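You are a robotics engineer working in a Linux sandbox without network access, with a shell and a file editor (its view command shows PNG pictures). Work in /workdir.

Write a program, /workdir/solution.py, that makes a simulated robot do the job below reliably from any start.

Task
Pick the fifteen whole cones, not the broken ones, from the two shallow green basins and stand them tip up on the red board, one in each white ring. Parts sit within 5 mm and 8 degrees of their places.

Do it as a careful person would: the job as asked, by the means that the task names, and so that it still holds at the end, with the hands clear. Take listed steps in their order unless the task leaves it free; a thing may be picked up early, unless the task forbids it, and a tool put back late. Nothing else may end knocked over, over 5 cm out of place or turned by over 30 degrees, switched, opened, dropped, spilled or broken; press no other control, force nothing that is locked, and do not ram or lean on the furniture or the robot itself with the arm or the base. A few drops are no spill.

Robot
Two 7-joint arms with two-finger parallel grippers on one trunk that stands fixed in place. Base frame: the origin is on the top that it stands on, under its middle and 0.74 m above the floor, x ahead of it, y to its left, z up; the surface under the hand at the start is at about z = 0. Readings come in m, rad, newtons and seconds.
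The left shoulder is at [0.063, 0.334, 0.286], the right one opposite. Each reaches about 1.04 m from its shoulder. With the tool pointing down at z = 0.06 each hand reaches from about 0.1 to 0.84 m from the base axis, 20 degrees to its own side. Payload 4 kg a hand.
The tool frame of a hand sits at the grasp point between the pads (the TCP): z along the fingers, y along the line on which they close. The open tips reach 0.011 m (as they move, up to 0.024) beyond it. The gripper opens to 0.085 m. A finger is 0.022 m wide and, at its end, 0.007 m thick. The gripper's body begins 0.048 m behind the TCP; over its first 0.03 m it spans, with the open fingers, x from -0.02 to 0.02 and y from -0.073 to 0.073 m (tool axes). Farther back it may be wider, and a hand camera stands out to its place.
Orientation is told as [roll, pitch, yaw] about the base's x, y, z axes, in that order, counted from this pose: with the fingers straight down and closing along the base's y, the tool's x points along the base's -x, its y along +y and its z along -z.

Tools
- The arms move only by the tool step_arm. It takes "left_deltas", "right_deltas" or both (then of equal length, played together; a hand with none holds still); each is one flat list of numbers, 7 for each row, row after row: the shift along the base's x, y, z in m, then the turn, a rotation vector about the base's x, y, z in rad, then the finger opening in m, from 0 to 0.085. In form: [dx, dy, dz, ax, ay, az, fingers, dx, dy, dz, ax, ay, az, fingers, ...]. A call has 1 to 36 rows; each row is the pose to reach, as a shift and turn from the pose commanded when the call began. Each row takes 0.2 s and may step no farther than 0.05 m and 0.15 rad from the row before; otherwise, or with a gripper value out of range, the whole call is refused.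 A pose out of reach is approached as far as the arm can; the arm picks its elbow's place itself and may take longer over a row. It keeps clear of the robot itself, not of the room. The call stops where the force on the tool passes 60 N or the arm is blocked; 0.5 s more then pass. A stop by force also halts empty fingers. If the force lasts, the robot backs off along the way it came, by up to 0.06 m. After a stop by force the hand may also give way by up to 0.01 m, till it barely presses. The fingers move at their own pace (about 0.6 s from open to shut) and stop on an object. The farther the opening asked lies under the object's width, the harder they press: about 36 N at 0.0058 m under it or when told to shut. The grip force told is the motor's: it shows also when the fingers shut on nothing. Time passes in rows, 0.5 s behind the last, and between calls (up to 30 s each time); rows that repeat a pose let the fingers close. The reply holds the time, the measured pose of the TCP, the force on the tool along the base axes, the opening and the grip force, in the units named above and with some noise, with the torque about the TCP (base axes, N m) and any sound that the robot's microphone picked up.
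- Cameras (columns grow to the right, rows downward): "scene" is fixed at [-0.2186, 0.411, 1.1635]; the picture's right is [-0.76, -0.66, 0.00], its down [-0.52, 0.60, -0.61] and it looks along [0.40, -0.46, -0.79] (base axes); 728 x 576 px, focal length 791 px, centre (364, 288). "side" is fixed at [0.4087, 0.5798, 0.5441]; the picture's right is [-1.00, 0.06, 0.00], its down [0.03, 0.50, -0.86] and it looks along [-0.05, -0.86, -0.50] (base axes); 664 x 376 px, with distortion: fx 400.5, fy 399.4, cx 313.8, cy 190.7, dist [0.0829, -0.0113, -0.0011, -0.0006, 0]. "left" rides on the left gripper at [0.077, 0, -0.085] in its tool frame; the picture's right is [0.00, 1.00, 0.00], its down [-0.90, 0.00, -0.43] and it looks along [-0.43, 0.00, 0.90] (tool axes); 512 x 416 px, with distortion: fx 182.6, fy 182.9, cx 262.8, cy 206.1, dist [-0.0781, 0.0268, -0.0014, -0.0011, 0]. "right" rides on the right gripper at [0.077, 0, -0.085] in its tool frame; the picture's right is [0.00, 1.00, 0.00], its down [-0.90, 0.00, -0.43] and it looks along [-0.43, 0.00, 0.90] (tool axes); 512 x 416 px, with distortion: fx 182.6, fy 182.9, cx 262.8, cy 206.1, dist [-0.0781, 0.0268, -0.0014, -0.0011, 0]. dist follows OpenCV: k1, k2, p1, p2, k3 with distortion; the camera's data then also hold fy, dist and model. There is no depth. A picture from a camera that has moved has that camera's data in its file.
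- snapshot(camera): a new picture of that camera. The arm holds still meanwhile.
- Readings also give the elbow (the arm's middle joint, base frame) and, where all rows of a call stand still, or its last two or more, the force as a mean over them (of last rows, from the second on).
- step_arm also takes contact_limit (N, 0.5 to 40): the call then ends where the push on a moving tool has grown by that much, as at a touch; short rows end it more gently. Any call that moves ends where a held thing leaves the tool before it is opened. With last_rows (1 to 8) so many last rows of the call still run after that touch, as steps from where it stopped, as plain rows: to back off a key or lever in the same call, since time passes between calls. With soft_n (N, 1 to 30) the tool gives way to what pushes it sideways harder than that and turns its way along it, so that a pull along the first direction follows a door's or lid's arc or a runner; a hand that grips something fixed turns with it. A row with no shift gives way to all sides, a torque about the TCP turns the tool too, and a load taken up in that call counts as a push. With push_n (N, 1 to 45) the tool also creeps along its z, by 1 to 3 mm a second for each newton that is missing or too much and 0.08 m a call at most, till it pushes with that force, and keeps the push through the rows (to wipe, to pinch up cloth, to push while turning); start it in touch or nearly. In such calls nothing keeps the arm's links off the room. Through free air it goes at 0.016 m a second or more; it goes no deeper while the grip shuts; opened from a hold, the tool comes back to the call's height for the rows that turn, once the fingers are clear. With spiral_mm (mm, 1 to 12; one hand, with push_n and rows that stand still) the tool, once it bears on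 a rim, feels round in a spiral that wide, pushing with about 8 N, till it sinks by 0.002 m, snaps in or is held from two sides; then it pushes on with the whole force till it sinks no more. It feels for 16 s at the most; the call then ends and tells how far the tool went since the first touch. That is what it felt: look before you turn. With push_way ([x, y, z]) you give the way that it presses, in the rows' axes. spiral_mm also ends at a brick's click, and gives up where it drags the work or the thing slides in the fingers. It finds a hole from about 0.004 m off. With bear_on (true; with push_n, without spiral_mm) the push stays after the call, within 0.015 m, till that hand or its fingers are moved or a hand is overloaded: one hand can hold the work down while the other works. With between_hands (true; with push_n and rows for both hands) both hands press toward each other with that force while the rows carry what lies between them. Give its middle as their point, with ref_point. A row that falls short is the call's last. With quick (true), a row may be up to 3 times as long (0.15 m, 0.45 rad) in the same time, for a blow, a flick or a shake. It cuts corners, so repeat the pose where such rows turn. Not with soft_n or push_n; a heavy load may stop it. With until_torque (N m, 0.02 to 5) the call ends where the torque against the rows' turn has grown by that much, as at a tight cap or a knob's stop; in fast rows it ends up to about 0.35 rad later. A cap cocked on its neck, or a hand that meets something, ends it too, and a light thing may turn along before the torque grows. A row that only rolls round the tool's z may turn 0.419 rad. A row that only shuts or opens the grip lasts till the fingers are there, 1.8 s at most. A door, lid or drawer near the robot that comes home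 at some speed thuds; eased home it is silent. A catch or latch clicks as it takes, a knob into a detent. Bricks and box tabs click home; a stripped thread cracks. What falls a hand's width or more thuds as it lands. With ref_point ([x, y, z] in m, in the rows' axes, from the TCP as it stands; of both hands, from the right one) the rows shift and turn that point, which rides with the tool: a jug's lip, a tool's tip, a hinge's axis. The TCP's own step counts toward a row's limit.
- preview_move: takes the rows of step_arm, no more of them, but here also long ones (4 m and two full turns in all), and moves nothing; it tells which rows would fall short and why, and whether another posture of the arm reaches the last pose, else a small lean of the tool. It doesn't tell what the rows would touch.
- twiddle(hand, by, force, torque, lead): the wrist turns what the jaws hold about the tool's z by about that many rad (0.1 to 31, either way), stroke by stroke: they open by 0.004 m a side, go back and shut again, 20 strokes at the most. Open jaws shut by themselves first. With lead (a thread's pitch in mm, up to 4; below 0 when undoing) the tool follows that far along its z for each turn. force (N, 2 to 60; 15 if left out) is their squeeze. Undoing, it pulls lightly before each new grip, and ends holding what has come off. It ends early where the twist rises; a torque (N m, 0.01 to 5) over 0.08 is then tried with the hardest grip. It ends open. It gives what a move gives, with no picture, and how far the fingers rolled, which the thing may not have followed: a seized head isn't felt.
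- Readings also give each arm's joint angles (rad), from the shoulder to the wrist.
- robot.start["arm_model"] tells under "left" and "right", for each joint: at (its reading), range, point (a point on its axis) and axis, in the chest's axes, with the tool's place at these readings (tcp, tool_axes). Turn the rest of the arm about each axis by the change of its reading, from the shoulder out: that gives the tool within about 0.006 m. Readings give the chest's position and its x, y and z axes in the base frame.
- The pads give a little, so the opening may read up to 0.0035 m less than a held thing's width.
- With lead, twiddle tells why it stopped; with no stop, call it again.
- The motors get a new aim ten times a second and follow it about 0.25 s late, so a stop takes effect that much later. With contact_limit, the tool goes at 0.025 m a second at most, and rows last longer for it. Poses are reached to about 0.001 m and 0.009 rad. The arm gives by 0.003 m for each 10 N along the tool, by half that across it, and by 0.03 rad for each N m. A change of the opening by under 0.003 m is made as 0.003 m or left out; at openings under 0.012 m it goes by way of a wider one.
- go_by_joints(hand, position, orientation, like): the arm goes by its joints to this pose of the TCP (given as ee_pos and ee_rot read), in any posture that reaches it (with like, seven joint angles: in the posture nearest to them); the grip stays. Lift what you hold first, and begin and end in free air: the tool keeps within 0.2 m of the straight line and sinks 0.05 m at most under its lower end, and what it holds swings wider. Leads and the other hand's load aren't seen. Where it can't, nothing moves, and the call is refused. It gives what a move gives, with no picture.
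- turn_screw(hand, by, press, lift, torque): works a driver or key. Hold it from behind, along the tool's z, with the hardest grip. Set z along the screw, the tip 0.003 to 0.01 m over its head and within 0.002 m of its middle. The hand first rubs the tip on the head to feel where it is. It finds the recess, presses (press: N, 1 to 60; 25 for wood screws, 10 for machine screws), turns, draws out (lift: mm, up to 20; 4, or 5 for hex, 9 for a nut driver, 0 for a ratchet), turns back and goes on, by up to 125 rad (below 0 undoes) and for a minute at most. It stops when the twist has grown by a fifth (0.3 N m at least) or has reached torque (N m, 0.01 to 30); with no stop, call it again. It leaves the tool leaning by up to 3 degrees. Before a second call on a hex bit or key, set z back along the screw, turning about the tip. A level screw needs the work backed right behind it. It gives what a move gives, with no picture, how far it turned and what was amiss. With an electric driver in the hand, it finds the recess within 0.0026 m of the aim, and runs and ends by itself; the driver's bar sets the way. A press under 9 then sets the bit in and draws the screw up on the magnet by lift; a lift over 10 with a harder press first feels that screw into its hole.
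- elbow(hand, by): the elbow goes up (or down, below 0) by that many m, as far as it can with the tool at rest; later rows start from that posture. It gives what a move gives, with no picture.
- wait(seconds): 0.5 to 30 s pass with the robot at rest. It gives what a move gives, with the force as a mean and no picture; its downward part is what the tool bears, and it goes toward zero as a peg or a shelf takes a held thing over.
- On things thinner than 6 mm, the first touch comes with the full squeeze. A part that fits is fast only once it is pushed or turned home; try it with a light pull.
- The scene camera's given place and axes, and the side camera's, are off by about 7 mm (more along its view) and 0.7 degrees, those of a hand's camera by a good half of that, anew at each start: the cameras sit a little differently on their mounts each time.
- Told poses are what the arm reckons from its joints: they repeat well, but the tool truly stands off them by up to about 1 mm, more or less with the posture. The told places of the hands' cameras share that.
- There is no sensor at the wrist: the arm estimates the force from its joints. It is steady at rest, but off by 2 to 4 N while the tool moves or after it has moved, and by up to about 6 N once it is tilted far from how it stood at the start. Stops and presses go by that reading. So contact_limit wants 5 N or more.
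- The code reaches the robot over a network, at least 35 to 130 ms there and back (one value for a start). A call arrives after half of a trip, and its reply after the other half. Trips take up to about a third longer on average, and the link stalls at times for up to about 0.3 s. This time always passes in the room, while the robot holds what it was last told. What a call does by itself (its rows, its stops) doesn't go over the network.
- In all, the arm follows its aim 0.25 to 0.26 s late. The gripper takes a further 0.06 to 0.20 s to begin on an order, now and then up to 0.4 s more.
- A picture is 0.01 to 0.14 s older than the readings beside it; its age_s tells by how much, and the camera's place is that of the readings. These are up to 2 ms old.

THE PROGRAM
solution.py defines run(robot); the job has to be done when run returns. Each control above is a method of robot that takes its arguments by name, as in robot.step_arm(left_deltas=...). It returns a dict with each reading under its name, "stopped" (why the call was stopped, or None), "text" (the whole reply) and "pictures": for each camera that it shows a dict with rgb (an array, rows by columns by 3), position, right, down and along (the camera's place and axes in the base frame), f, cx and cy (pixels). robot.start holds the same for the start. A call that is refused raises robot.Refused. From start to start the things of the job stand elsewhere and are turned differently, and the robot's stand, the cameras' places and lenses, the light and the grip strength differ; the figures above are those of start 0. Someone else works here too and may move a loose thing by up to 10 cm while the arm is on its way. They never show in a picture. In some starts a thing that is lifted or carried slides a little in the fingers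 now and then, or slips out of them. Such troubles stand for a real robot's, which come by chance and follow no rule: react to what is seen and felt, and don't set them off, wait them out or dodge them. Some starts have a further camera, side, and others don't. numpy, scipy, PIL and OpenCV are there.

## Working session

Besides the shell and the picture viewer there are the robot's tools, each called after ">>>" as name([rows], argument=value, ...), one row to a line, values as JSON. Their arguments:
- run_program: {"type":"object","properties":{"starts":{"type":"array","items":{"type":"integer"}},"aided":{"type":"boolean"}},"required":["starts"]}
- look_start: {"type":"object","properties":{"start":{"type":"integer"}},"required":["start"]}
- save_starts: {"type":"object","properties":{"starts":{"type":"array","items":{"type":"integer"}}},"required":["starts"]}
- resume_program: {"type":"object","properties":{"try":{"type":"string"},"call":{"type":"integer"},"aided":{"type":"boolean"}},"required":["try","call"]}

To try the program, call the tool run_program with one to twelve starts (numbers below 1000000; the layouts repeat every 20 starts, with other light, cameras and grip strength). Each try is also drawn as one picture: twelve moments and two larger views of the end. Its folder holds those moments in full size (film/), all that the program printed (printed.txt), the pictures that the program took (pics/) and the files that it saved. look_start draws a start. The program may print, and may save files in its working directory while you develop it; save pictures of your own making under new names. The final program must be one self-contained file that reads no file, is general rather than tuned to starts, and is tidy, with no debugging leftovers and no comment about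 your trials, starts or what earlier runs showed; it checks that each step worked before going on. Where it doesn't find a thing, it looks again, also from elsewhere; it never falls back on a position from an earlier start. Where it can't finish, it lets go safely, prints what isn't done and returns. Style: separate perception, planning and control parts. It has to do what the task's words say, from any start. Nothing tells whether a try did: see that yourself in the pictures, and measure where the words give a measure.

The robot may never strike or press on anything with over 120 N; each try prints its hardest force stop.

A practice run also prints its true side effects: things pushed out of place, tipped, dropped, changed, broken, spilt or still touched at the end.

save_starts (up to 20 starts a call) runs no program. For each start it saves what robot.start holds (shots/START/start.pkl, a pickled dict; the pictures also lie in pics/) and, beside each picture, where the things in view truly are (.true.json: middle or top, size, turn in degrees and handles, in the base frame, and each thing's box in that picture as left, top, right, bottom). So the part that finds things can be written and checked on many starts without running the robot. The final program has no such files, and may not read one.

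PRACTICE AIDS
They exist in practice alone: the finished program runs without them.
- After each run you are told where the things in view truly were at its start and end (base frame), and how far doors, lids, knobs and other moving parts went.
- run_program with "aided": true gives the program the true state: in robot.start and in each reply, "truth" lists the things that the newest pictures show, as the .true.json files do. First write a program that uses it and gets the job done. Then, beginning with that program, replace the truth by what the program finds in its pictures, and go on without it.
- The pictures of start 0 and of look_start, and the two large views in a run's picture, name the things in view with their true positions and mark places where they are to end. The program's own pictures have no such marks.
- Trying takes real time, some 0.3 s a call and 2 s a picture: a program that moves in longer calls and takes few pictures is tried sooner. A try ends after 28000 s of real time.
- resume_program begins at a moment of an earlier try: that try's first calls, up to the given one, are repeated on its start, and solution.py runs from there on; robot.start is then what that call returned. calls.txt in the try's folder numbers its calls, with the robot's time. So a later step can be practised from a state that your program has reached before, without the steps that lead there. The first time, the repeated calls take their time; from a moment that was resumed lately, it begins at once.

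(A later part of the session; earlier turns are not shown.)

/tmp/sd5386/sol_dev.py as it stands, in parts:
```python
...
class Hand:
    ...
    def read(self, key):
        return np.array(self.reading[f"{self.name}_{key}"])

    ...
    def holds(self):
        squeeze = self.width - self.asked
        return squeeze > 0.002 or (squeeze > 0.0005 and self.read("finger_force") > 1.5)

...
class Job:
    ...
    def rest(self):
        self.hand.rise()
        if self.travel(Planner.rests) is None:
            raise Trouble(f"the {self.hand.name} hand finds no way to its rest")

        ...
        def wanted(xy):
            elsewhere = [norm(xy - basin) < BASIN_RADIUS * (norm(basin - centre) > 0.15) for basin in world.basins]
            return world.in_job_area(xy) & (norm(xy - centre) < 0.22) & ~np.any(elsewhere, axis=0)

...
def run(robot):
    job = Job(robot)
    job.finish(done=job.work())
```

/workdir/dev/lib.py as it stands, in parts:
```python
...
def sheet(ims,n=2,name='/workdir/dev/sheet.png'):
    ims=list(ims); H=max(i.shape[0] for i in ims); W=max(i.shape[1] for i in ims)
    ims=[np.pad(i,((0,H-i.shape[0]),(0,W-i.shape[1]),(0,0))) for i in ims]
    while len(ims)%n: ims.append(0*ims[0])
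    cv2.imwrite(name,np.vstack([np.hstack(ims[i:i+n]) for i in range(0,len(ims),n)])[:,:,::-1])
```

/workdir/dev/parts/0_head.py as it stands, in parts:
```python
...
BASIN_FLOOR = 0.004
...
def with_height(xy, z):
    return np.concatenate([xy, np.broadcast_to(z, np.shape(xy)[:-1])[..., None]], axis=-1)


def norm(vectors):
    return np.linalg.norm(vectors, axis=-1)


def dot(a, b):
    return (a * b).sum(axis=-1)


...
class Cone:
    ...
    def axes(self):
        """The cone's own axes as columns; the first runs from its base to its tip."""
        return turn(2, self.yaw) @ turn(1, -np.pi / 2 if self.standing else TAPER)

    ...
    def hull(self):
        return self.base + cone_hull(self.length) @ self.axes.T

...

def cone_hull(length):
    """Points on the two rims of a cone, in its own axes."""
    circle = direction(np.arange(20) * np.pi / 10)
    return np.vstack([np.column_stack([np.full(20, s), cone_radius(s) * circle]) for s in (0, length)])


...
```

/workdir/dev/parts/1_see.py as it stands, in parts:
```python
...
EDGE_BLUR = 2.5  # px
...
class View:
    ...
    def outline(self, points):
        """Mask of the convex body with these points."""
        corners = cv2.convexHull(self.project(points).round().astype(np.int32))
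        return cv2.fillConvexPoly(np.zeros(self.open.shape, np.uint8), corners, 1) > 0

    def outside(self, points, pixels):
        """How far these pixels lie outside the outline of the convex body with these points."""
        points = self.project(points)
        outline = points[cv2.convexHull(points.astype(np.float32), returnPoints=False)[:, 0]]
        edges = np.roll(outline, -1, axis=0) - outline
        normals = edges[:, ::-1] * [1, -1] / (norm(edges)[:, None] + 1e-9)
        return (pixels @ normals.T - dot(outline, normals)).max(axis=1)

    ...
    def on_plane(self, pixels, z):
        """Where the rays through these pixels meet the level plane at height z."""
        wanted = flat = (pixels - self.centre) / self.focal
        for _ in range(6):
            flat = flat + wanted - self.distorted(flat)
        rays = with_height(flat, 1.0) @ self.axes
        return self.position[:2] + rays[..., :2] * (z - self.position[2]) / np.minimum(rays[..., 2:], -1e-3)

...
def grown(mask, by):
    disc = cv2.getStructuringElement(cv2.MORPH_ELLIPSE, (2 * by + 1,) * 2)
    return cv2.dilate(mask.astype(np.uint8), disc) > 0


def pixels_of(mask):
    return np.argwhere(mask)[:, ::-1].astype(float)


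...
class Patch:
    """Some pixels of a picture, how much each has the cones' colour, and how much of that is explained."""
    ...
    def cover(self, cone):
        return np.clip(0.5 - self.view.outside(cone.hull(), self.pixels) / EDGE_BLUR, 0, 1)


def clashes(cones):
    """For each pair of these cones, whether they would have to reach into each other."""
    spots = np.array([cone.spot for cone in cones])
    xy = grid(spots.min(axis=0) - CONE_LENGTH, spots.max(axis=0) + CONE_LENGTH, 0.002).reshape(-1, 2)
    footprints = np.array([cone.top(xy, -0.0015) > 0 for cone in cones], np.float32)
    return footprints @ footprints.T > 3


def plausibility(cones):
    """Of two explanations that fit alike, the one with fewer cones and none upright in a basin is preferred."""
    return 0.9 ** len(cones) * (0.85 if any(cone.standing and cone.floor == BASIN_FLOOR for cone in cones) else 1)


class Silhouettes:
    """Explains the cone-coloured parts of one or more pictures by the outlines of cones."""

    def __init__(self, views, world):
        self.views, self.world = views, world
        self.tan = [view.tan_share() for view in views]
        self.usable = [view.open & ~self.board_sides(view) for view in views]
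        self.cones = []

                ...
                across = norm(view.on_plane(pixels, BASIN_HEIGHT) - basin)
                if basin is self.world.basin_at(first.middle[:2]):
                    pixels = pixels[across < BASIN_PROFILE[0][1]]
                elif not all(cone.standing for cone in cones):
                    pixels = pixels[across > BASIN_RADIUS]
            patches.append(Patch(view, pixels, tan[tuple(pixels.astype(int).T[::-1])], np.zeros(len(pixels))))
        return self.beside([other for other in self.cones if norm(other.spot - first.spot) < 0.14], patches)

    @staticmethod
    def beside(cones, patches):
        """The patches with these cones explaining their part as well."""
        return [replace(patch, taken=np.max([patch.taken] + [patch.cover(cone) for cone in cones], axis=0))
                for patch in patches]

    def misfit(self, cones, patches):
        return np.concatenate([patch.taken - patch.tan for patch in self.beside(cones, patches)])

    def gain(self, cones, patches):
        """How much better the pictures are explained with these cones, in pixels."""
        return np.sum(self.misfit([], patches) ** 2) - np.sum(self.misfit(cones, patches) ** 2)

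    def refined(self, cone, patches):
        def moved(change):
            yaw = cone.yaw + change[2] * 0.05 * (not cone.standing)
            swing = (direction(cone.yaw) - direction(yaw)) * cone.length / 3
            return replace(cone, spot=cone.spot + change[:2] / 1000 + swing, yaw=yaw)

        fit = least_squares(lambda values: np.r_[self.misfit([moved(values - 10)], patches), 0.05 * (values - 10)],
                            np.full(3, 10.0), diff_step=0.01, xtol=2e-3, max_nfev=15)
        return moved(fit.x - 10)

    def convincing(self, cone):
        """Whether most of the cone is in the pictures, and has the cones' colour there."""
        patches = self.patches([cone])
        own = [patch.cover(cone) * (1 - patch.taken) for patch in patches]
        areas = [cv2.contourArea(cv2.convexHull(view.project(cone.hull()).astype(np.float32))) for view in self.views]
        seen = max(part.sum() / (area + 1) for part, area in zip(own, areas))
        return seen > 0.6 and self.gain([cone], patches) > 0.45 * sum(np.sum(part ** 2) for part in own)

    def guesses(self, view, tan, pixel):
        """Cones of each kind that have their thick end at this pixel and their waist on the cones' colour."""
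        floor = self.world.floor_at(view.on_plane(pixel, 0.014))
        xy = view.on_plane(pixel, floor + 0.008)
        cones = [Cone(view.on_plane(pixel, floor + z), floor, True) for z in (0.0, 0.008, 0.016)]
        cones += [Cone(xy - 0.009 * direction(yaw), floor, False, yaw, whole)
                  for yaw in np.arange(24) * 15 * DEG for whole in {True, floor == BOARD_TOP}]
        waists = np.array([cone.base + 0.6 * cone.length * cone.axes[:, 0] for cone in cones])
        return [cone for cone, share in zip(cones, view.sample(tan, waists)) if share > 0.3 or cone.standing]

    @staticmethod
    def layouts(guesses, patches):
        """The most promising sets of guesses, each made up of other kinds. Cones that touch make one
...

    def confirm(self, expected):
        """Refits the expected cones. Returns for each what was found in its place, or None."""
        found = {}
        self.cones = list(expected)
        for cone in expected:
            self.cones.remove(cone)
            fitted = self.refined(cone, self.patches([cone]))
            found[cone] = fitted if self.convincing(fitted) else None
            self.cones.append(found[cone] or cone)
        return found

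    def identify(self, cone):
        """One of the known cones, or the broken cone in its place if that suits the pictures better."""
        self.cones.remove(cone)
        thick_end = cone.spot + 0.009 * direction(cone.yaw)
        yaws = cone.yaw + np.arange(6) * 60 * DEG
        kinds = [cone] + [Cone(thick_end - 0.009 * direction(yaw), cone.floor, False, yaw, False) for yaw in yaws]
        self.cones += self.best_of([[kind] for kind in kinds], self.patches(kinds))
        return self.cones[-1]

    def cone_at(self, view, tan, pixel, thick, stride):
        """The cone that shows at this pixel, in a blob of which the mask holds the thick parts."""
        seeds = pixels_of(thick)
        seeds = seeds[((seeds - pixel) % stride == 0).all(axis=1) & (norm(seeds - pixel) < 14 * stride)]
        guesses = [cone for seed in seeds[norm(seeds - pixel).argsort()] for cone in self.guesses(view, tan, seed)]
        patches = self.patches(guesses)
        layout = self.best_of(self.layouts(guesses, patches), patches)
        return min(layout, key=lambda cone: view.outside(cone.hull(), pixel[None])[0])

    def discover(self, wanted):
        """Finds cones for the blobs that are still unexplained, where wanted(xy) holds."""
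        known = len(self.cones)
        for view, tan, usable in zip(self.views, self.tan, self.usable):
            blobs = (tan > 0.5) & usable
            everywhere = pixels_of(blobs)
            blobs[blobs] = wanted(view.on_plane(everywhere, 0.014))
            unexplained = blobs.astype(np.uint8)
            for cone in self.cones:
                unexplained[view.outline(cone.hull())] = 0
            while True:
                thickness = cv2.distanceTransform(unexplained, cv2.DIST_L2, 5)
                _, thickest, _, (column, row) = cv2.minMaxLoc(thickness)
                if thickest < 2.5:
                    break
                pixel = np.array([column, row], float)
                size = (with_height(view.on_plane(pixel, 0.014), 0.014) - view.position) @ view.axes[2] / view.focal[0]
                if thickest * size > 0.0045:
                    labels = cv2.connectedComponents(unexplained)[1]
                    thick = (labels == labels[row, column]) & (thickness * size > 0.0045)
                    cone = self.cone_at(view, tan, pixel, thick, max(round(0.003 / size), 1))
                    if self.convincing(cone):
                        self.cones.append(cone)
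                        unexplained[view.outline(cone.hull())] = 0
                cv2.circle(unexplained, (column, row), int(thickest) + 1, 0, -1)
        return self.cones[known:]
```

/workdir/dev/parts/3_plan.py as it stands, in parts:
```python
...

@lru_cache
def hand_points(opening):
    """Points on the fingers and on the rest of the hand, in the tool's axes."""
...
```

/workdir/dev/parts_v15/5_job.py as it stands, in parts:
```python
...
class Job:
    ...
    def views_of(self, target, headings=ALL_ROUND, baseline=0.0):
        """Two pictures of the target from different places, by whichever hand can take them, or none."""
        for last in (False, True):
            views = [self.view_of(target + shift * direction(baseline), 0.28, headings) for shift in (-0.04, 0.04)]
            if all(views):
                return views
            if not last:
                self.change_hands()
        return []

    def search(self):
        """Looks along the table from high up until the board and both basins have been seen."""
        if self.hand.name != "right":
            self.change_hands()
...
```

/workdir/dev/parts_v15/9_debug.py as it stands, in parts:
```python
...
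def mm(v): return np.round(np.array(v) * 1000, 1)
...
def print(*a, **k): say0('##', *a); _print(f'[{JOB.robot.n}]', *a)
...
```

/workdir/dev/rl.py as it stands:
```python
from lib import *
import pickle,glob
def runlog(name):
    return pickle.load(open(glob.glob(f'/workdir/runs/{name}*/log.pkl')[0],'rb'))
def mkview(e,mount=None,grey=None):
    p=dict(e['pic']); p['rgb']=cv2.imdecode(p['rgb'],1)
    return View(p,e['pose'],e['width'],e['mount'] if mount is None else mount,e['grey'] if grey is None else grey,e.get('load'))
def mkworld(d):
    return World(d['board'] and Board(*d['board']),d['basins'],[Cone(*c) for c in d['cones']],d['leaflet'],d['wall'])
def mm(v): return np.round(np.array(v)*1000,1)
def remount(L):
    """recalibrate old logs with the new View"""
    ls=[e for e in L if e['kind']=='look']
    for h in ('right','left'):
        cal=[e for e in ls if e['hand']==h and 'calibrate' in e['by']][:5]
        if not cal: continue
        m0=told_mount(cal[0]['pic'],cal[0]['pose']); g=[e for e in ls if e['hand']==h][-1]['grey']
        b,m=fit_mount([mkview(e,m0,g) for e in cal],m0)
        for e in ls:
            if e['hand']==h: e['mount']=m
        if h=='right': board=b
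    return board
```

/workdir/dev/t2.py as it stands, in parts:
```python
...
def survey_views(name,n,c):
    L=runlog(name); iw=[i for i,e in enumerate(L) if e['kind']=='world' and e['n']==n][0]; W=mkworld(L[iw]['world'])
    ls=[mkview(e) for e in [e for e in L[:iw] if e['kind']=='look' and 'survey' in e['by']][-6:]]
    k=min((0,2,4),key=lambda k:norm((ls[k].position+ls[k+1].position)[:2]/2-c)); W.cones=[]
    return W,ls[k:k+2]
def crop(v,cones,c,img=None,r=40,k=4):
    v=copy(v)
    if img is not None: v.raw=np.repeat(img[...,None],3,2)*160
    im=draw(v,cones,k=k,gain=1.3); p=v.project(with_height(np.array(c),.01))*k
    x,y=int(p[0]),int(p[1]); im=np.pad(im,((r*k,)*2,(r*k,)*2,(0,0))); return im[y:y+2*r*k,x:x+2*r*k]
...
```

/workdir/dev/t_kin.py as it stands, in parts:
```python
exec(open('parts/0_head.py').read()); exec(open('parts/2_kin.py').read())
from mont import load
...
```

```bash
cd /workdir/dev; python3 - <<'E'
p='parts/1_see.py'; s=open(p).read()
def rep(a,b):
    global s
    assert s.count(a)==1,a
    s=s.replace(a,b)
a=s.index("def plausibility"); b=s.index("class Silhouettes")
s=s[:a]+s[b:]
a=s.index("    @staticmethod\n    def layouts"); b=s.index("    def confirm")
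s=s[:a]+'''    @staticmethod
    def layouts(guesses, firsts, patches):
        """The most promising sets of guesses, each made up of other kinds. Cones that touch make one
        blob, so each of the firsts is tried, and joined by the guesses that explain most of the rest."""
        covers = np.array([np.concatenate([patch.cover(cone) for patch in patches]) for cone in guesses])
        worth = np.concatenate([(1 - patch.taken) * (3 * patch.tan - 2) for patch in patches])
        clashing = clashes(guesses)
        layouts, taken, barred = [[guesses[index]] for index in firsts], covers[firsts], clashing[firsts]
        for _ in range(4):
            gains = ((1 - taken) * worth) @ covers.T
            gains[barred | (gains < 0.1 * covers.sum(axis=1))] = 0
            for index in np.flatnonzero(gains.any(axis=1)):
                partner = gains[index].argmax()
                layouts[index].append(guesses[partner])
                taken[index] = np.maximum(taken[index], covers[partner])
                barred[index] |= clashing[partner]
        best = {}
        for index in np.argsort(-taken @ worth):
            kinds = [(cone.standing, cone.whole) for cone in layouts[index]]
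            best.setdefault((kinds[0], *sorted(kinds)), layouts[index])
        return [layout for rank, layout in enumerate(best.values()) if rank < 4 or len(layout) == 1]

    def best_of(self, layouts, patches):
        """The first cone of the set that suits the pictures best, once each is fitted beside the others.
        Each further cone has to earn its place, and a cone is unlikely to stand in a basin."""
        def merit(layout):
            unlikely = sum(cone.standing and cone.floor == BASIN_FLOOR for cone in layout)
            return self.gain(layout, patches) - price * (len(layout) + unlikely + 5 * np.triu(clashes(layout), 1).sum())

        for layout in layouts:
            for index in list(range(len(layout))) * min(len(layout), 2):
                layout[index] = self.refined(layout[index], self.beside(layout[:index] + layout[index + 1:], patches))
        price = 0.15 * max(self.gain(layout[:1], patches) for layout in layouts)
        return max(layouts, key=merit)[0]

'''+s[b:]
rep("self.cones += self.best_of([[kind] for kind in kinds], self.patches(kinds))","self.cones.append(self.best_of([[kind] for kind in kinds], self.patches(kinds)))")
rep('''        patches = self.patches(guesses)
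        layout = self.best_of(self.layouts(guesses, patches), patches)
        return min(layout, key=lambda cone: view.outside(cone.hull(), pixel[None])[0])
''','''        firsts = [index for index, cone in enumerate(guesses) if view.outside(cone.hull(), pixel[None]) < 0]
        patches = self.patches(guesses)
        return self.best_of(self.layouts(guesses, firsts, patches), patches)
''')
rep("labels = cv2.connectedComponents(unexplained)[1]","labels = cv2.connectedComponents(grown(unexplained, 2).astype(np.uint8))[1]")
rep("< 14 * stride","< 17 * stride")
open(p,'w').write(s)
p='t2.py'; s=open(p).read()
open(p,'w').write(s)
E
python3 t2.py
export OMP_NUM_THREADS=1 OPENBLAS_NUM_THREADS=1; (timeout 540 python3 t_see.py 016_start45 > o1.txt 2>&1 &  timeout 540 python3 t_see.py 016_start46 > o2.txt 2>&1; wait); cat o1.txt o2.txt
```

```text
[('Sb', 654), ('w', 596), ('b', 489), ('bb', 644), ('S', 393)]

[('SSS', 870), ('wS', 746), ('wSS', 876), ('SSw', 871)]
[('S', 296), ('w', 290), ('SS', 315)]
[('S', 277), ('w', 215)]
[('S', 281), ('w', 163)]

[('bb', 170), ('w', 152), ('Sb', 159), ('b', 132), ('S', 83)]

016_start45 126 old (15, 4) w[364  29]>b3 w[358  64]>w6 | new (15, 3)
016_start45 257 old (15, 4) w[364  29]>b2 w[358  64]>w5 | new (15, 3)
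016_start45 328 old (15, 4) w[364  29]>b2 w[358  64]>w5 w[448 -32]>w5 | new (15, 3) w[448 -32]>w4
016_start45 478 old (14, 4) w[363  27]>b3 S[ 365 -244]>w15 w[358  64]>w6 S[ 385 -259]>w10 | new (15, 3) S[ 385 -259]>w13
016_start45 539 old (13, 3) w[ 446 -347]>w7 S[ 365 -244]>w15 w[358  64]>w21 S[ 385 -259]>w10 w[448 -32]>w103 | new (14, 3) w[ 446 -347]>w7 S[ 385 -259]>w12 w[448 -32]>w102
016_start45 558 old (14, 3) w[ 446 -347]>w7 S[ 365 -244]>w15 S[ 385 -259]>w10 | new (15, 3) w[ 446 -347]>w7 S[ 385 -259]>w12
016_start45 12 surveys 22.5 42.5
016_start46 516 old (14, 3) S[ 364 -345]>w15 S[ 385 -360]>w11 | new (15, 3)
016_start46 586 old (14, 3) S[ 366 -346]>w14 S[ 385 -360]>w10 | new (15, 3)
016_start46 10 surveys 26.1 37.7
```

```bash
cd /workdir/dev; python3 - <<'E'
p='parts/1_see.py'; s=open(p).read()
def rep(a,b):
    global s
    assert s.count(a)==1,a
    s=s.replace(a,b)
rep('''            return self.gain(layout, patches) - price * (len(layout) + unlikely + 5 * np.triu(clashes(layout), 1).sum())
''','''            impossible = np.triu(clashes(layout + near), 1)[:len(layout)].sum()
            return self.gain(layout, patches) - price * (len(layout) + unlikely + 2 * impossible)
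''')
rep('''        price = 0.15 * max(''','''        near = [cone for cone in self.cones if norm(cone.spot - layouts[0][0].spot) < 0.1]
        price = 0.15 * max(''')
open(p,'w').write(s)
E
cat > t1.py <<'E'
from t2 import *
import cProfile,pstats
ims=[]
for name,n,c in (('016_start45',478,(.375,-.25)),('016_start45',539,(.375,-.25)),('016_start45',539,(.44,-.347))):
    W,vs=survey_views(name,n,c); S=Silhouettes(vs,W)
    f=S.best_of
    def spy(layouts,patches):
        r=f(layouts,patches); print(mm(r.spot),[(''.join('S' if c.standing else 'w' if c.whole else 'b' for c in l),round(S.gain(l,patches))) for l in layouts]); return r
    S.best_of=spy
    C=S.discover(lambda xy:norm(xy-c)<.06); print()
    for v,t in zip(vs,S.tan): ims+=[crop(v,[],c),crop(v,C,c,t)]
sheet(ims,4)
W,vs=survey_views('016_start45',26,(.28,.03)); S=Silhouettes(vs,W)
cProfile.run("S.discover(lambda xy:norm(xy-(.28,.03))<.13)",'/tmp/prof'); pstats.Stats('/tmp/prof').sort_stats('cumtime').print_stats(14)
E
OMP_NUM_THREADS=1 OPENBLAS_NUM_THREADS=1 python3 t1.py | cut -c1-150 | grep -v "^$"
```

```text
[ 385.2 -219.4] [('S', 333), ('w', 291), ('SS', 346)]
[ 365.5 -244.7] [('SSS', 923), ('wS', 838), ('SSSS', 953), ('wSS', 944)]
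[ 344.8 -259.5] [('S', 292), ('w', 234)]
[ 384.3 -259.1] [('S', 309), ('w', 332), ('SS', 343), ('wS', 142)]
[ 385.1 -300.7] [('S', 246), ('w', 131)]
[ 345.4 -300.2] [('S', 274), ('w', 125)]
[ 385.7 -219.7] [('S', 335), ('w', 295), ('SS', 349)]
[ 365.8 -244.8] [('SS', 604), ('w', 524), ('Sw', 632), ('wS', 630)]
[ 384.8 -259.2] [('S', 293), ('w', 314), ('SS', 323)]
[ 385.5 -301. ] [('S', 247), ('w', 133)]
[ 346.  -300.4] [('S', 276), ('w', 128)]
[ 385.5 -340.2] [('S', 244), ('w', 170), ('SS', 253), ('wS', 142)]
[ 444.4 -333.3] [('S', 147), ('b', 168), ('w', 193)]
Thu Dec 31 23:11:19 2026    /tmp/prof
         6782794 function calls (6782229 primitive calls) in 17.871 seconds
   Ordered by: cumulative time
   List reduced from 291 to 14 due to restriction <14>
   ncalls  tottime  percall  cumtime  percall filename:lineno(function)
        1    0.000    0.000   17.872   17.872 {built-in method builtins.exec}
        1    0.000    0.000   17.872   17.872 <string>:1(<module>)
        1    0.007    0.007   17.872   17.872 /tmp/sd5443/sol_dev.py:633(discover)
        9    0.024    0.003   17.806    1.978 /tmp/sd5443/sol_dev.py:624(cone_at)
        9    5.512    0.612   13.286    1.476 /tmp/sd5443/sol_dev.py:567(layouts)
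    24748    0.128    0.000    8.255    0.000 /tmp/sd5443/sol_dev.py:480(cover)
    34575    1.709    0.000    7.231    0.000 /tmp/sd5443/sol_dev.py:286(outside)
   115511    3.846    0.000    3.846    0.000 {method 'reduce' of 'numpy.ufunc' objects}
    35224    0.018    0.000    3.578    0.000 {method 'max' of 'numpy.ndarray' objects}
    44447    0.157    0.000    2.373    0.000 /tmp/sd5443/sol_dev.py:146(hull)
        9    0.001    0.000    2.182    0.242 /tmp/sd5443/sol_dev.py:589(best_of)
       91    0.001    0.000    2.041    0.022 /tmp/sd5443/sol_dev.py:539(refined)
```

View /workdir/dev/sheet.png

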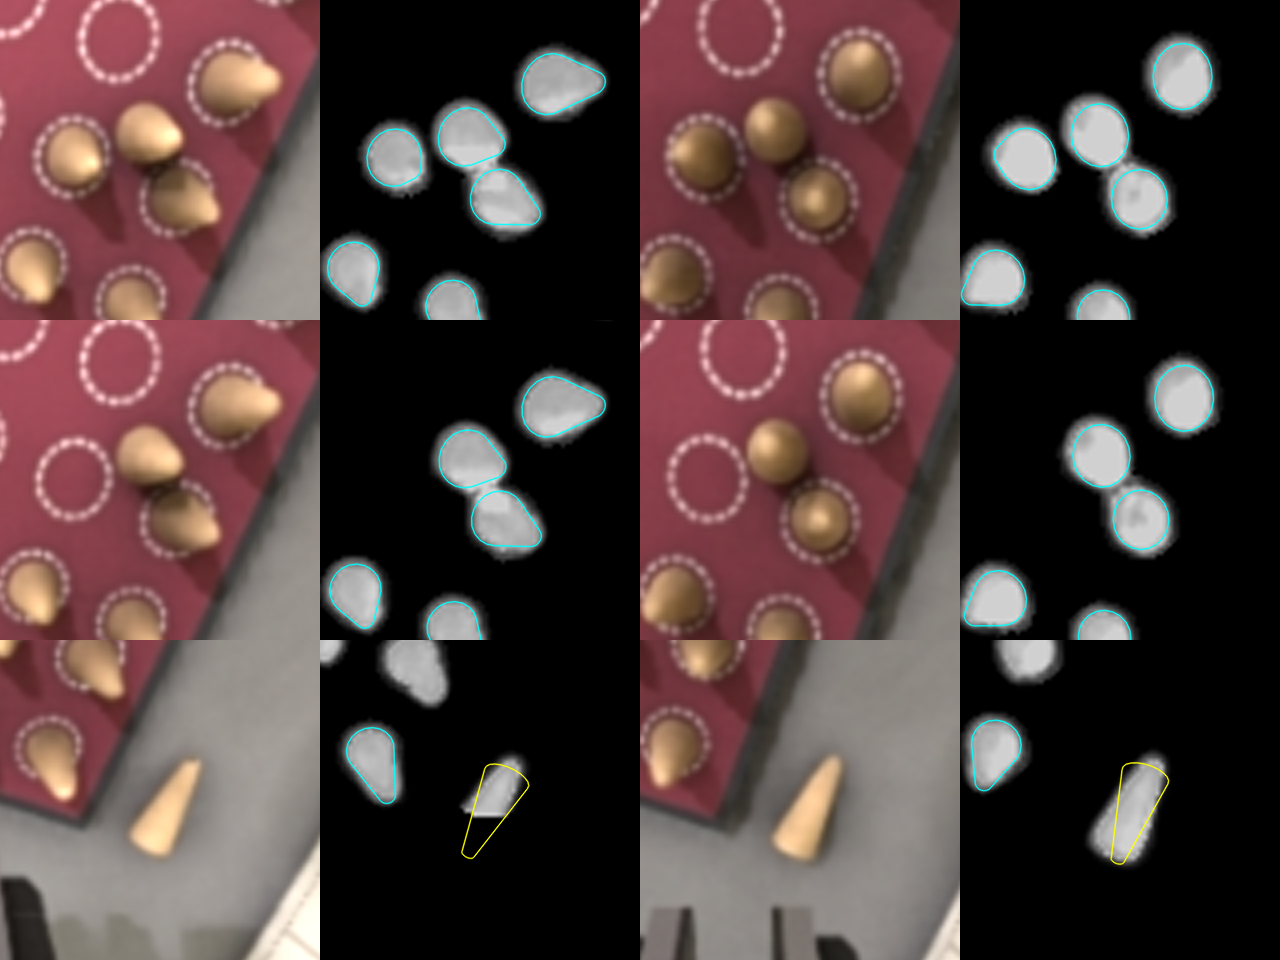

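```bash
cd /workdir/dev; python3 - <<'E'
p='parts/1_see.py'; s=open(p).read()
def rep(a,b):
    global s
    assert s.count(a)==1,a
    s=s.replace(a,b)
a=s.index("    def cone_at(")
s=s[:a]+'''    def cone_at(self, view, tan, pixel, thickness):
        """The cone that shows at this pixel of a blob, if the blob is thick enough for one."""
        size = (with_height(view.on_plane(pixel, 0.014), 0.014) - view.position) @ view.axes[2] / view.focal[0]
        labels = cv2.connectedComponents(grown(thickness > 0, 2).astype(np.uint8))[1]
        seeds = pixels_of((labels == labels[pixel[1], pixel[0]]) & (thickness * size > 0.0045))
        seeds = seeds[((seeds - pixel) % max(round(0.003 / size), 1) == 0).all(axis=1)]
        guesses = [cone for seed in seeds[norm(seeds - pixel).argsort()] if norm(seed - pixel) * size < 0.05
                   for cone in self.guesses(view, tan, seed)]
        firsts = [index for index, cone in enumerate(guesses) if view.outside(cone.hull(), pixel[None]) < 0]
        if not firsts:
            return None
        patches = self.patches(guesses)
        cone = self.best_of(self.layouts(guesses, firsts, [patch.thinned() for patch in patches]), patches)
        return cone if self.convincing(cone) else None

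    def discover(self, wanted):
        """Finds cones for the blobs that are still unexplained, the thickest first, where wanted(xy) holds."""
        def explained(cone):
            for view, mask in zip(self.views, blobs):
                mask[view.outline(cone.hull())] = 0

        known, blobs = len(self.cones), [np.uint8((tan > 0.5) & usable) for tan, usable in zip(self.tan, self.usable)]
        for view, mask in zip(self.views, blobs):
            mask[mask > 0] = wanted(view.on_plane(pixels_of(mask), 0.014))
        for cone in self.cones:
            explained(cone)
        while blobs:
            thickness = np.array([cv2.distanceTransform(mask, cv2.DIST_L2, 5) for mask in blobs])
            index, row, column = map(int, np.unravel_index(thickness.argmax(), thickness.shape))
            if thickness.max() < 2.5:
                break
            if cone := self.cone_at(self.views[index], self.tan[index], np.array([column, row]), thickness[index]):
                self.cones.append(cone)
                explained(cone)
            cv2.circle(blobs[index], (column, row), int(thickness.max()) + 1, 0, -1)
        return self.cones[known:]
'''
rep('''        return np.clip(0.5 - self.view.outside(cone.hull(), self.pixels) / EDGE_BLUR, 0, 1)
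''','''        return np.clip(0.5 - self.view.outside(cone.hull(), self.pixels) / EDGE_BLUR, 0, 1)

    def thinned(self):
        kept = self.pixels @ [1, 2] % 5 == 0
        return Patch(self.view, self.pixels[kept], self.tan[kept], self.taken[kept])
''')
rep("return (pixels @ normals.T - dot(outline, normals)).max(axis=1)","return (normals @ pixels.T - dot(outline, normals)[:, None]).max(axis=0)")
open(p,'w').write(s)
p='parts/0_head.py'; s=open(p).read()
rep("def cone_hull(length):","@lru_cache\ndef cone_hull(length):")
open(p,'w').write(s)
E
export OMP_NUM_THREADS=1 OPENBLAS_NUM_THREADS=1; (timeout 560 python3 t_see.py 016_start45 017_start47 > o1.txt 2>&1 &  timeout 560 python3 t_see.py 016_start46 017_start48 > o2.txt 2>&1; wait); cat o1.txt o2.txt
```

```text
016_start45 126 old (15, 4) w[364  29]>b3 w[358  64]>w6 | new (15, 3)
016_start45 257 old (15, 4) w[364  29]>b2 w[358  64]>w5 | new (15, 3)
016_start45 328 old (15, 4) w[364  29]>b2 w[358  64]>w5 w[448 -32]>w5 | new (15, 3) w[448 -32]>w4
016_start45 478 old (14, 4) w[363  27]>b3 S[ 365 -244]>w15 w[358  64]>w6 S[ 385 -259]>w10 | new (15, 3)
016_start45 539 old (13, 3) w[ 446 -347]>w7 S[ 365 -244]>w15 w[358  64]>w21 S[ 385 -259]>w10 w[448 -32]>w103 | new (14, 3) w[448 -32]>w103
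016_start45 558 old (14, 3) w[ 446 -347]>w7 S[ 365 -244]>w15 S[ 385 -259]>w10 | new (15, 3)
016_start45 12 surveys 8.3 12.7
017_start47 341 old (14, 4) w[ 420 -100]>b6 S[ 385 -260]>w14 | new (14, 3) w[ 402 -278]>w6 w[ 420 -100]>w162 S[ 385 -260]>w13
017_start47 578 old (14, 3) w[ 420 -100]>w65 | new (14, 3) w[ 420 -100]>w65
017_start47 18 surveys 9.1 11.7
016_start46 516 old (14, 3) S[ 364 -345]>w15 S[ 385 -360]>w11 | new (15, 3)
016_start46 586 old (14, 3) S[ 366 -346]>w14 S[ 385 -360]>w10 | new (15, 3)
016_start46 10 surveys 9.1 12.4
017_start48 131 old (14, 3) w[370 -88]>w12 w[ 373 -118]>w19 | new (15, 3)
017_start48 175 old (14, 3) w[370 -88]>w12 w[ 373 -118]>w19 | new (15, 3)
017_start48 211 old (13, 3) w[ 142 -514]>w181 w[370 -88]>w13 w[ 373 -118]>w18 | new (14, 3) w[ 142 -514]>w181
017_start48 283 old (14, 3) w[370 -88]>w11 w[ 373 -117]>w19 | new (15, 3)
017_start48 336 old (14, 4) w[370 -88]>b5 w[ 373 -117]>w19 | new (15, 3)
017_start48 418 old (14, 3) w[370 -88]>w12 w[ 373 -117]>w18 | new (15, 3)
017_start48 465 old (13, 3) w[370 -88]>w12 w[ 373 -117]>w18 w[ 271 -582]>S113 | new (14, 3) w[ 271 -582]>S113
017_start48 562 old (15, 3) w[370 -88]>b5 w[ 373 -117]>w19 | new (15, 3)
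017_start48 613 old (15, 3) w[370 -88]>b5 w[ 373 -117]>w18 b[ 350 -681]>w5 | new (15, 3)
017_start48 697 old (14, 2) S[ 315 -380]>w10 w[370 -88]>w11 w[ 373 -117]>w19 S[ 335 -369]>w13 | new (15, 3)
017_start48 747 old (14, 2) S[ 315 -380]>w12 w[370 -88]>w12 w[ 373 -117]>w18 S[ 331 -361]>w13 | new (15, 3)
017_start48 805 old (16, 2) w[370 -88]>w4 w[ 373 -117]>w18 S[ 151 -584]>w14 | new (15, 3) S[ 151 -584]>w14
017_start48 828 old (14, 3) w[370 -88]>w13 w[ 373 -117]>b2 | new (15, 2)
017_start48 856 old (14, 2) w[370 -88]>w13 w[ 373 -117]>w17 | new (15, 2)
017_start48 1042 old (14, 3) w[370 -88]>w12 w[ 373 -117]>w18 | new (14, 4) w[370 -88]>b7
017_start48 1091 old (14, 2) w[370 -88]>w12 w[ 373 -117]>w18 | new (15, 2)
017_start48 1278 old (14, 3) w[370 -88]>w13 w[ 373 -117]>w17 | new (15, 3)
017_start48 1305 old (15, 2) w[370 -88]>w12 w[ 373 -117]>w14 | new (15, 2)
017_start48 1320 old (14, 3) w[370 -88]>w13 w[ 373 -117]>w17 | new (15, 3)
017_start48 1349 old (15, 3) w[370 -88]>w7 w[ 373 -117]>w17 | new (15, 3)
017_start48 1374 old (14, 2) w[369 -87]>w14 w[ 372 -117]>w17 | new (15, 2)
017_start48 24 surveys 9.4 13.0
```

```bash
cd /workdir/dev; cat > t1.py <<'E'
from t2 import *
ims=[]
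for name,n,c in (('017_start47',341,(.39,-.27)),('017_start48',828,(.35,-.681)),('017_start48',1042,(.37,-.1)),('017_start48',805,(.151,-.584))):
    W,vs=survey_views(name,n,c); S=Silhouettes(vs,W)
    f=S.best_of
    def spy(layouts,patches):
        r=f(layouts,patches); print(mm(r.spot),S.convincing(r),[(''.join('S' if c.standing else 'w' if c.whole else 'b' for c in l),round(S.gain(l,patches))) for l in layouts]); return r
    S.best_of=spy
    C=S.discover(lambda xy:norm(xy-c)<.05); print()
    for v,t in zip(vs,S.tan): ims+=[crop(v,[],c,r=32),crop(v,C,c,t,r=32)]
sheet(ims,4)
E
OMP_NUM_THREADS=1 OPENBLAS_NUM_THREADS=1 python3 t1.py | cut -c1-170 | grep -v "^$"
```

```text
[ 405.7 -264. ] True [('wSS', 1358), ('wwS', 1398), ('SwS', 1228), ('SwSS', 1408)]
[ 377.4 -260.1] True [('w', 437), ('S', 336), ('SS', 441), ('wS', 443)]
[ 385.2 -299.8] True [('S', 330), ('w', 287)]
[ 321.5 -693.9] True [('w', 481), ('b', 387), ('Sb', 481), ('bb', 457), ('S', 253)]
[ 353.1 -116. ] True [('ww', 1780), ('Swb', 1799), ('bwS', 1799), ('bw', 1616), ('w', 985)]
[367.9 -82.6] True [('w', 666), ('b', 621), ('S', 390), ('Sw', 651)]
[376.4 -72. ] False [('w', 171), ('b', 67), ('S', -16)]
```

View /workdir/dev/sheet.png

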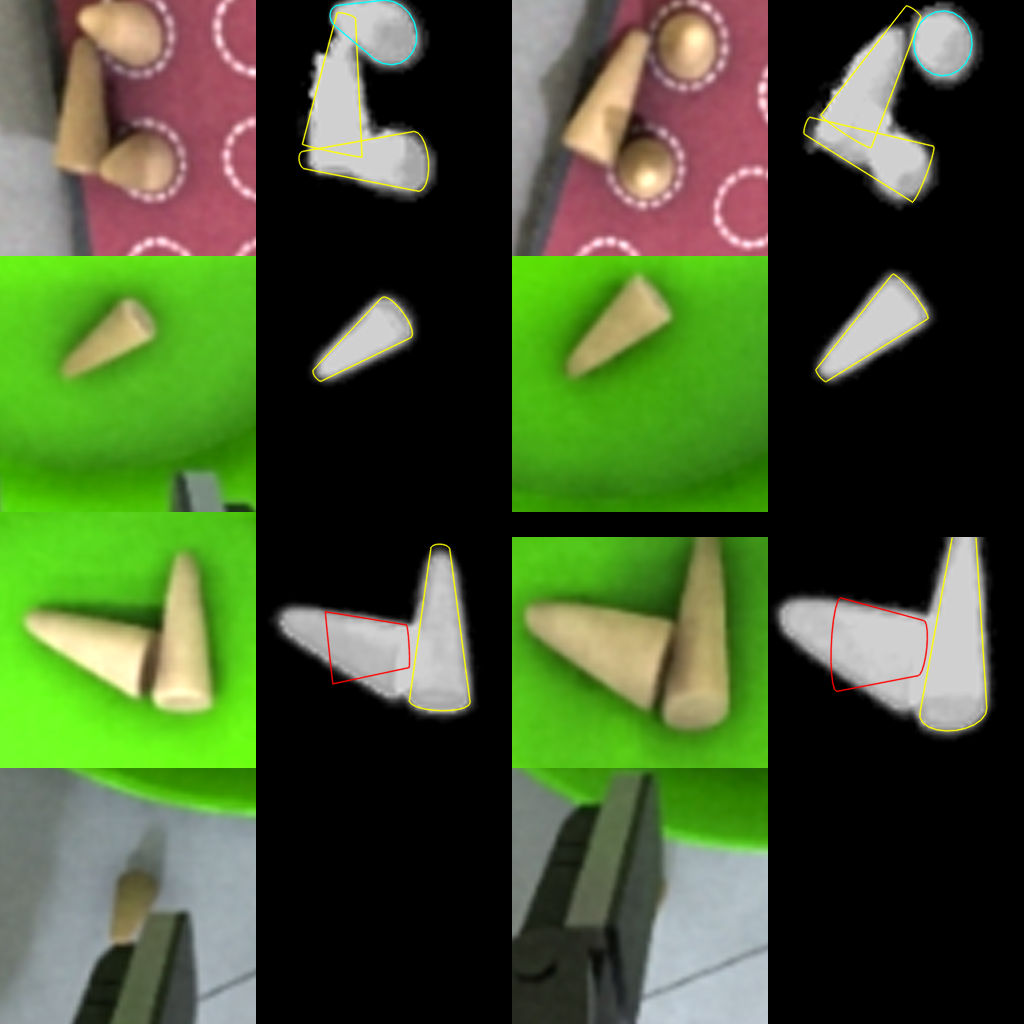

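```bash
cd /workdir/dev; python3 - <<'E'
p='parts/1_see.py'; s=open(p).read()
def rep(a,b):
    global s
    assert s.count(a)==1,a
    s=s.replace(a,b)
rep('"""The first cone of the set that suits the pictures best, once each is fitted beside the others.','"""The set of cones that suits the pictures best, once each is fitted beside the others of its set.')
rep("return max(layouts, key=merit)[0]","return max(layouts, key=merit)")
rep("self.cones.append(self.best_of([[kind] for kind in kinds], self.patches(kinds)))","self.cones += self.best_of([[kind] for kind in kinds], self.patches(kinds))")
rep('''    def cone_at(self, view, tan, pixel, thickness):
        """The cone that shows at this pixel of a blob, if the blob is thick enough for one."""''','''    def cones_at(self, view, tan, pixel, thickness):
        """The cone that suits this pixel of a blob best and those next to it, if the blob is thick enough."""''')
rep('''            return None
        patches = self.patches(guesses)
        cone = self.best_of(self.layouts(guesses, firsts, [patch.thinned() for patch in patches]), patches)
        return cone if self.convincing(cone) else None
''','''            return []
        patches = self.patches(guesses)
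        cones = self.best_of(self.layouts(guesses, firsts, [patch.thinned() for patch in patches]), patches)
        return [cone for cone in cones if norm(cone.middle - cones[0].middle) < 0.045]
''')
rep('''            if cone := self.cone_at(self.views[index], self.tan[index], np.array([column, row]), thickness[index]):
                self.cones.append(cone)
                explained(cone)
''','''            for cone in self.cones_at(self.views[index], self.tan[index], np.array([column, row]), thickness[index]):
                if self.convincing(cone):
                    self.cones.append(cone)
                    explained(cone)
''')
open(p,'w').write(s)
E
awk -F'[][ ]' '{print}' ../runs/017_start48/trace.txt | sed -n '/^\[562 /,/^\[856 /p' | cut -c1-175
cat > t1.py <<'E'
from rl import *
L=runlog('017_start48'); last={}
for e in L:
    if e['kind']=='look':
        for t in e['truth']:
            if t['name']=='broken cone':
                k=tuple(np.round(np.array(t['centre'])*100).astype(int).tolist())
                last.setdefault(k,[]).append(e['n'])
for k,v in last.items(): print(k,v[0],v[-1])
E
python3 t1.py
```

```text
[562 1018s] survey [ 295.5 -410.2] 90.4 [[288.3, -729.1], [286.3, -95.9]] 0.475 whole 15 broken 3 standing 4 [0.6, 1.8, 0.7, 0.8]
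[567 1038s] r pick T [ 271.9 -584.7] [84. -0. 15.] w 19.0 19.8 16.5 err [ 0.9 -2.7 -0.9] w tilt 99
[570 1047s]    down [ 156.4 -580.7] [30. -0. 15.] 0.2 w 19.8 16.5 [1.6 0.5 1. ]
[578 1063s] r pick R [ 142.1 -592.2] [ 23.   0. -58.] w 15.2 15.6 16.9 err [ 0.1 -1.2 -0.9] w tilt 99
    refused go_by_joints it found no way there; nothing moved
[582 1080s]    down [ 126.5 -623.7] [-135.   -0.   41.] 0.1 w 15.6 16.6 [-0.2 -2.6  2.3]
[589 1092s] r pick S [ 139.5 -610.4] [-60.   0.  -0.] w 16.3 16.3 16.7 err [ 0.5 -0.4  0. ] w tilt 0
[594 1103s]    down [ 334.8 -330.9] [ 0.  0. -0.] -0.3 w 16.3 16.1 [-0.5 -0.5  3.5]
[597 1105s]    miss 1.0 err [-0.5 -0.3  0. ] w tilt 0
## Looking again: a cone isn't where it should be.
[613 1133s] survey [ 295.3 -410. ] 90.4 [[289.1, -736.1], [286.3, -96.4]] 0.475 whole 15 broken 3 standing 5 [0.8, 0.4, 1.8, 0.8, 0.8]
[619 1155s] r pick T [313.1 -80.8] [108.   0.  -0.] w 19.0 19.4 20.4 err [ 0.1  0.2 -0.9] w tilt 99
[623 1170s]    down [ 149.9 -580.1] [45. -0. -0.] -0.0 w 19.4 21.2 [0.8 0.3 0.9]
[631 1185s] r pick R [ 140.8 -591.6] [ 46.   0. -58.] w 15.2 15.6 20.4 err [ 0.8 -0.6  0.1] w tilt 99
    refused go_by_joints it found no way there; nothing moved
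[635 1202s]    down [ 123.5 -639.5] [-150.   -0.   41.] -0.5 w 15.6 20.2 [-1.3 -0.8  4.4]
[642 1215s] r pick S [ 140.  -630.8] [-15.  -0.   0.] w 16.3 16.3 16.7 err [-0.  -0.8  0. ] w tilt 0
[646 1224s]    down [ 295.2 -490. ] [30. -0.  0.] 2.5 w 15.6 18.9 [ 0.2 -0.1  1.1]
[649 1227s]    miss 0.4 err [-0.1 -0.5  0. ] w tilt 0
[654 1240s] r pick T [273.  -17.9] [84.  0.  0.] w 19.0 19.4 17.0 err [-0.   1.1 -0.9] w tilt 99
[658 1254s]    down [ 149.9 -580.2] [-135.   -0.    0.] -1.4 w 19.4 16.9 [0.8 0.9 1.6]
[667 1274s] r pick R [ 140.1 -590.6] [ 45.   0. -58.] w 15.2 15.2 20.3 err [ 0.1 -0.6  0.1] w tilt 99
    refused go_by_joints it found no way there; nothing moved
[671 1291s]    down [ 123.5 -639.7] [-150.    0.   41.] 0.8 w 15.2 20.3 [-0.8 -0.5  3.6]
[678 1304s] r pick S [ 140.  -629.8] [-15.  -0.   0.] w 16.3 16.7 20.4 err [-0.  -0.8  0. ] w tilt 0
[682 1308s] FAULT put throw
[682 1308s]   throw S [ 295.3 -450.3] [ 337.  -337.8]
## Looking again: slipped (injected).
[697 1331s] survey [ 295.2 -410.2] 90.4 [[289.1, -736.3], [286.4, -96.1]] 0.475 whole 14 broken 2 standing 5 [0.9, 1.6, 0.8, 0.4, 0.7]
[734 1383s] r pick T [ 324.5 -375.8] [32. 11. -0.] w 19.0 17.1 20.0 err [  9.5   4.2 -14.9] w tilt 0
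[735] STOP step_arm stopped in row 5 (right hand): the held thing left the tool; the commanded pose is now the measured one
## Looking again: the right hand was stopped on its way (stopped in row 5 (right hand): the held thing left the tool; the commanded pose is now the measured one).
[747 1402s] survey [ 295.2 -409.9] 90.4 [[289.0, -736.1], [286.2, -96.3]] 0.475 whole 14 broken 2 standing 5 [0.8, 1.7, 0.8, 0.3, 0.7]
[768 1437s] r pick T [ 324.2 -372. ] [53.  6. -0.] w 19.0 17.1 19.1 err [  9.2   8.  -14.9] w tilt 0
[773 1449s]    down [ 153.2 -585.2] [31.  6. -0.] 1.2 w 17.1 24.8 [-0.2  0.1  1.1]
[781 1462s] r pick S [ 315.1 -380.8] [-15.   0.  -0.] w 16.5 16.7 20.2 err [ 0.1 -0.8  0. ] w tilt 0
[786 1472s]    down [ 334.8 -371.7] [-15.   0.  -0.] 0.3 w 16.7 20.7 [ 0.5 -0.1  1.8]
[789 1475s]    miss 0.9 err [-0.3 -0.2  0. ] w tilt 0
## Looking again: a cone isn't where it should be.
[805 1501s] survey [ 295.2 -409.9] 90.4 [[289.2, -736.5], [286.3, -96.0]] 0.475 whole 16 broken 2 standing 6 [0.7, 1.1, 1.7, 0.7, 0.3, 0.9]
[809 1518s] r pick T [ 345.5 -688.9] [-113.    0.   15.] w 19.0 19.4 20.2 err [-4.5 -7.9 -1.9] b tilt 99
[812 1528s]    down [ 192.1 -517.8] [-135.   -0.   15.] -1.1 w 19.4 20.6 [-0.3 -0.3  3.8]
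## Looking again: a cone isn't where it should be.
[828 1550s] survey [ 295.2 -409.4] 90.4 [[289.6, -735.9], [285.0, -96.3]] 0.473 whole 14 broken 3 standing 7 [0.5, 0.8, 0.6, 1.9, 1.3, 0.9, 142.2]
## Looking again: a cone isn't where it should be.
[856 1596s] survey [ 295. -410.] 90.4 [[289.5, -735.4], [285.5, -96.4]] 0.473 whole 14 broken 2 standing 7 [0.4, 0.5, 0.5, 1.7, 1.3, 1.0, 141.8]
(22, -5, 1) 22 1369
(35, -68, 1) 26 807
(23, -78, 1) 241 530
(35, -67, 1) 565 565
(23, -79, 1) 587 962
(19, -52, 1) 815 1353
```

```bash
cd /workdir/dev; sed -n '/^\[418 /,/^\[562 /p' ../runs/017_start48/trace.txt | cut -c1-150 | grep -v "miss\|refused"; cat > t1.py <<'E'
from rl import *
L=runlog('017_start48'); last=None
for e in L:
    if e['kind']=='look' and 400<e['n']<620:
        b=[mm(t['centre']).tolist() for t in e['truth'] if t['name'] in('broken cone','shallow basin') and t['centre'][1]<-.6]
        c=[(mm(t['centre']).tolist(),t['tilt']) for t in e['truth'] if t['name']=='whole cone' and -.62<t['centre'][1]<-.55 and t['centre'][0]>.2]
        if (b or c) and (b,c)!=last: print(e['n'],b,c); last=(b,c)
E
python3 t1.py | cut -c1-200
```

```text
[418 740s] survey [ 295.1 -410. ] 90.4 [[288.5, -728.4], [285.4, -96.2]] 0.473 whole 14 broken 3 standing 3 [0.8, 0.8, 1.7]
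[435 775s] r pick T [ 299.4 -627.5] [-76.  -0.  15.] w 19.0 19.8 16.5 err [-0.6  1.5 -0.9] w tilt 99
[438 785s]    down [ 156.4 -580.5] [30. -0. 15.] 0.3 w 19.8 17.5 [0.9 0.6 0. ]
[446 802s] r pick R [ 140.5 -590.7] [ 27.   0. -58.] w 15.2 15.2 15.7 err [-0.5 -0.7 -0.9] w tilt 99
[449 814s] FAULT put throw
[449 814s]   throw R [ 126.8 -623.6] [ 207.3 -534.6]
## Looking again: slipped (injected).
[465 837s] survey [ 295.1 -409.8] 90.5 [[288.1, -728.4], [285.3, -96.2]] 0.473 whole 13 broken 3 standing 3 [0.7, 0.6, 1.6]
[510 916s] r pick T [ 212.4 -717.3] [173.   0.  -0.] w 19.0 19.4 16.2 err [ 0.4 -0.3 -0.9] w tilt 99
[513 928s]    down [ 167.9 -556.8] [-150.    0.   -0.] -0.0 w 19.4 16.4 [ 0.3 -0.2  2.2]
[521 943s] r pick R [ 181.7 -548.9] [-148.    0.  -58.] w 15.2 14.8 17.0 err [1.7 0.1 0.1] w tilt 99
[525 957s]    down [ 126.5 -623.3] [-135.   -0.   41.] 3.2 w 14.1 19.4 [-0.8 -1.2  3. ]
[532 969s] r pick S [ 140.8 -608.8] [-60.   0.  -0.] w 16.3 16.7 15.9 err [ 0.8 -0.8  0. ] w tilt 0
[537 980s]    down [ 334.8 -370.5] [ 0.  0. -0.] -0.3 w 16.7 20.6 [-0.2 -0.7  1.3]
[546 996s] r pick T [ 365.9 -744.5] [-26.   0.   0.] w 19.0 19.4 16.5 err [ 0.9  0.5 -0.9] w tilt 99
[547 997s] FAULT lifted throw
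[547 997s]   throw T [ 352.7 -738.1] [ 345.4 -678.6]
## Looking again: the cone has slipped out of the fingers.
[562 1018s] survey [ 295.5 -410.2] 90.4 [[288.3, -729.1], [286.3, -95.9]] 0.475 whole 15 broken 3 standing 4 [0.6, 1.8, 0.7, 0.8]
416 [[288.0, -729.0, 21.0]] []
418 [[348.0, -675.0, 12.0]] []
441 [[288.0, -729.0, 21.0]] []
454 [] [([271.0, -582.0, 7.0], 99)]
463 [[348.0, -675.0, 12.0]] [([271.0, -582.0, 7.0], 99)]
469 [] [([271.0, -582.0, 7.0], 99)]
495 [[229.0, -779.0, 12.0]] [([271.0, -582.0, 7.0], 99)]
497 [[288.0, -729.0, 21.0]] [([271.0, -582.0, 7.0], 99)]
499 [[229.0, -779.0, 12.0]] [([271.0, -582.0, 7.0], 99)]
503 [[288.0, -729.0, 21.0]] [([271.0, -582.0, 7.0], 99)]
505 [[348.0, -675.0, 12.0]] [([271.0, -582.0, 7.0], 99)]
508 [[229.0, -779.0, 12.0]] [([271.0, -582.0, 7.0], 99)]
516 [] [([271.0, -582.0, 7.0], 99)]
530 [[229.0, -779.0, 12.0]] [([271.0, -582.0, 7.0], 99)]
536 [] [([271.0, -582.0, 7.0], 99)]
544 [[348.0, -675.0, 12.0]] [([271.0, -582.0, 7.0], 99)]
552 [] [([271.0, -582.0, 7.0], 99)]
560 [[288.0, -729.0, 21.0]] [([271.0, -582.0, 7.0], 99)]
565 [[349.0, -674.0, 12.0]] [([271.0, -582.0, 7.0], 99)]
573 [[289.0, -736.0, 21.0]] []
587 [[229.0, -786.0, 12.0]] []
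601 [[350.0, -681.0, 12.0]] []
613 [[289.0, -736.0, 21.0]] []
```

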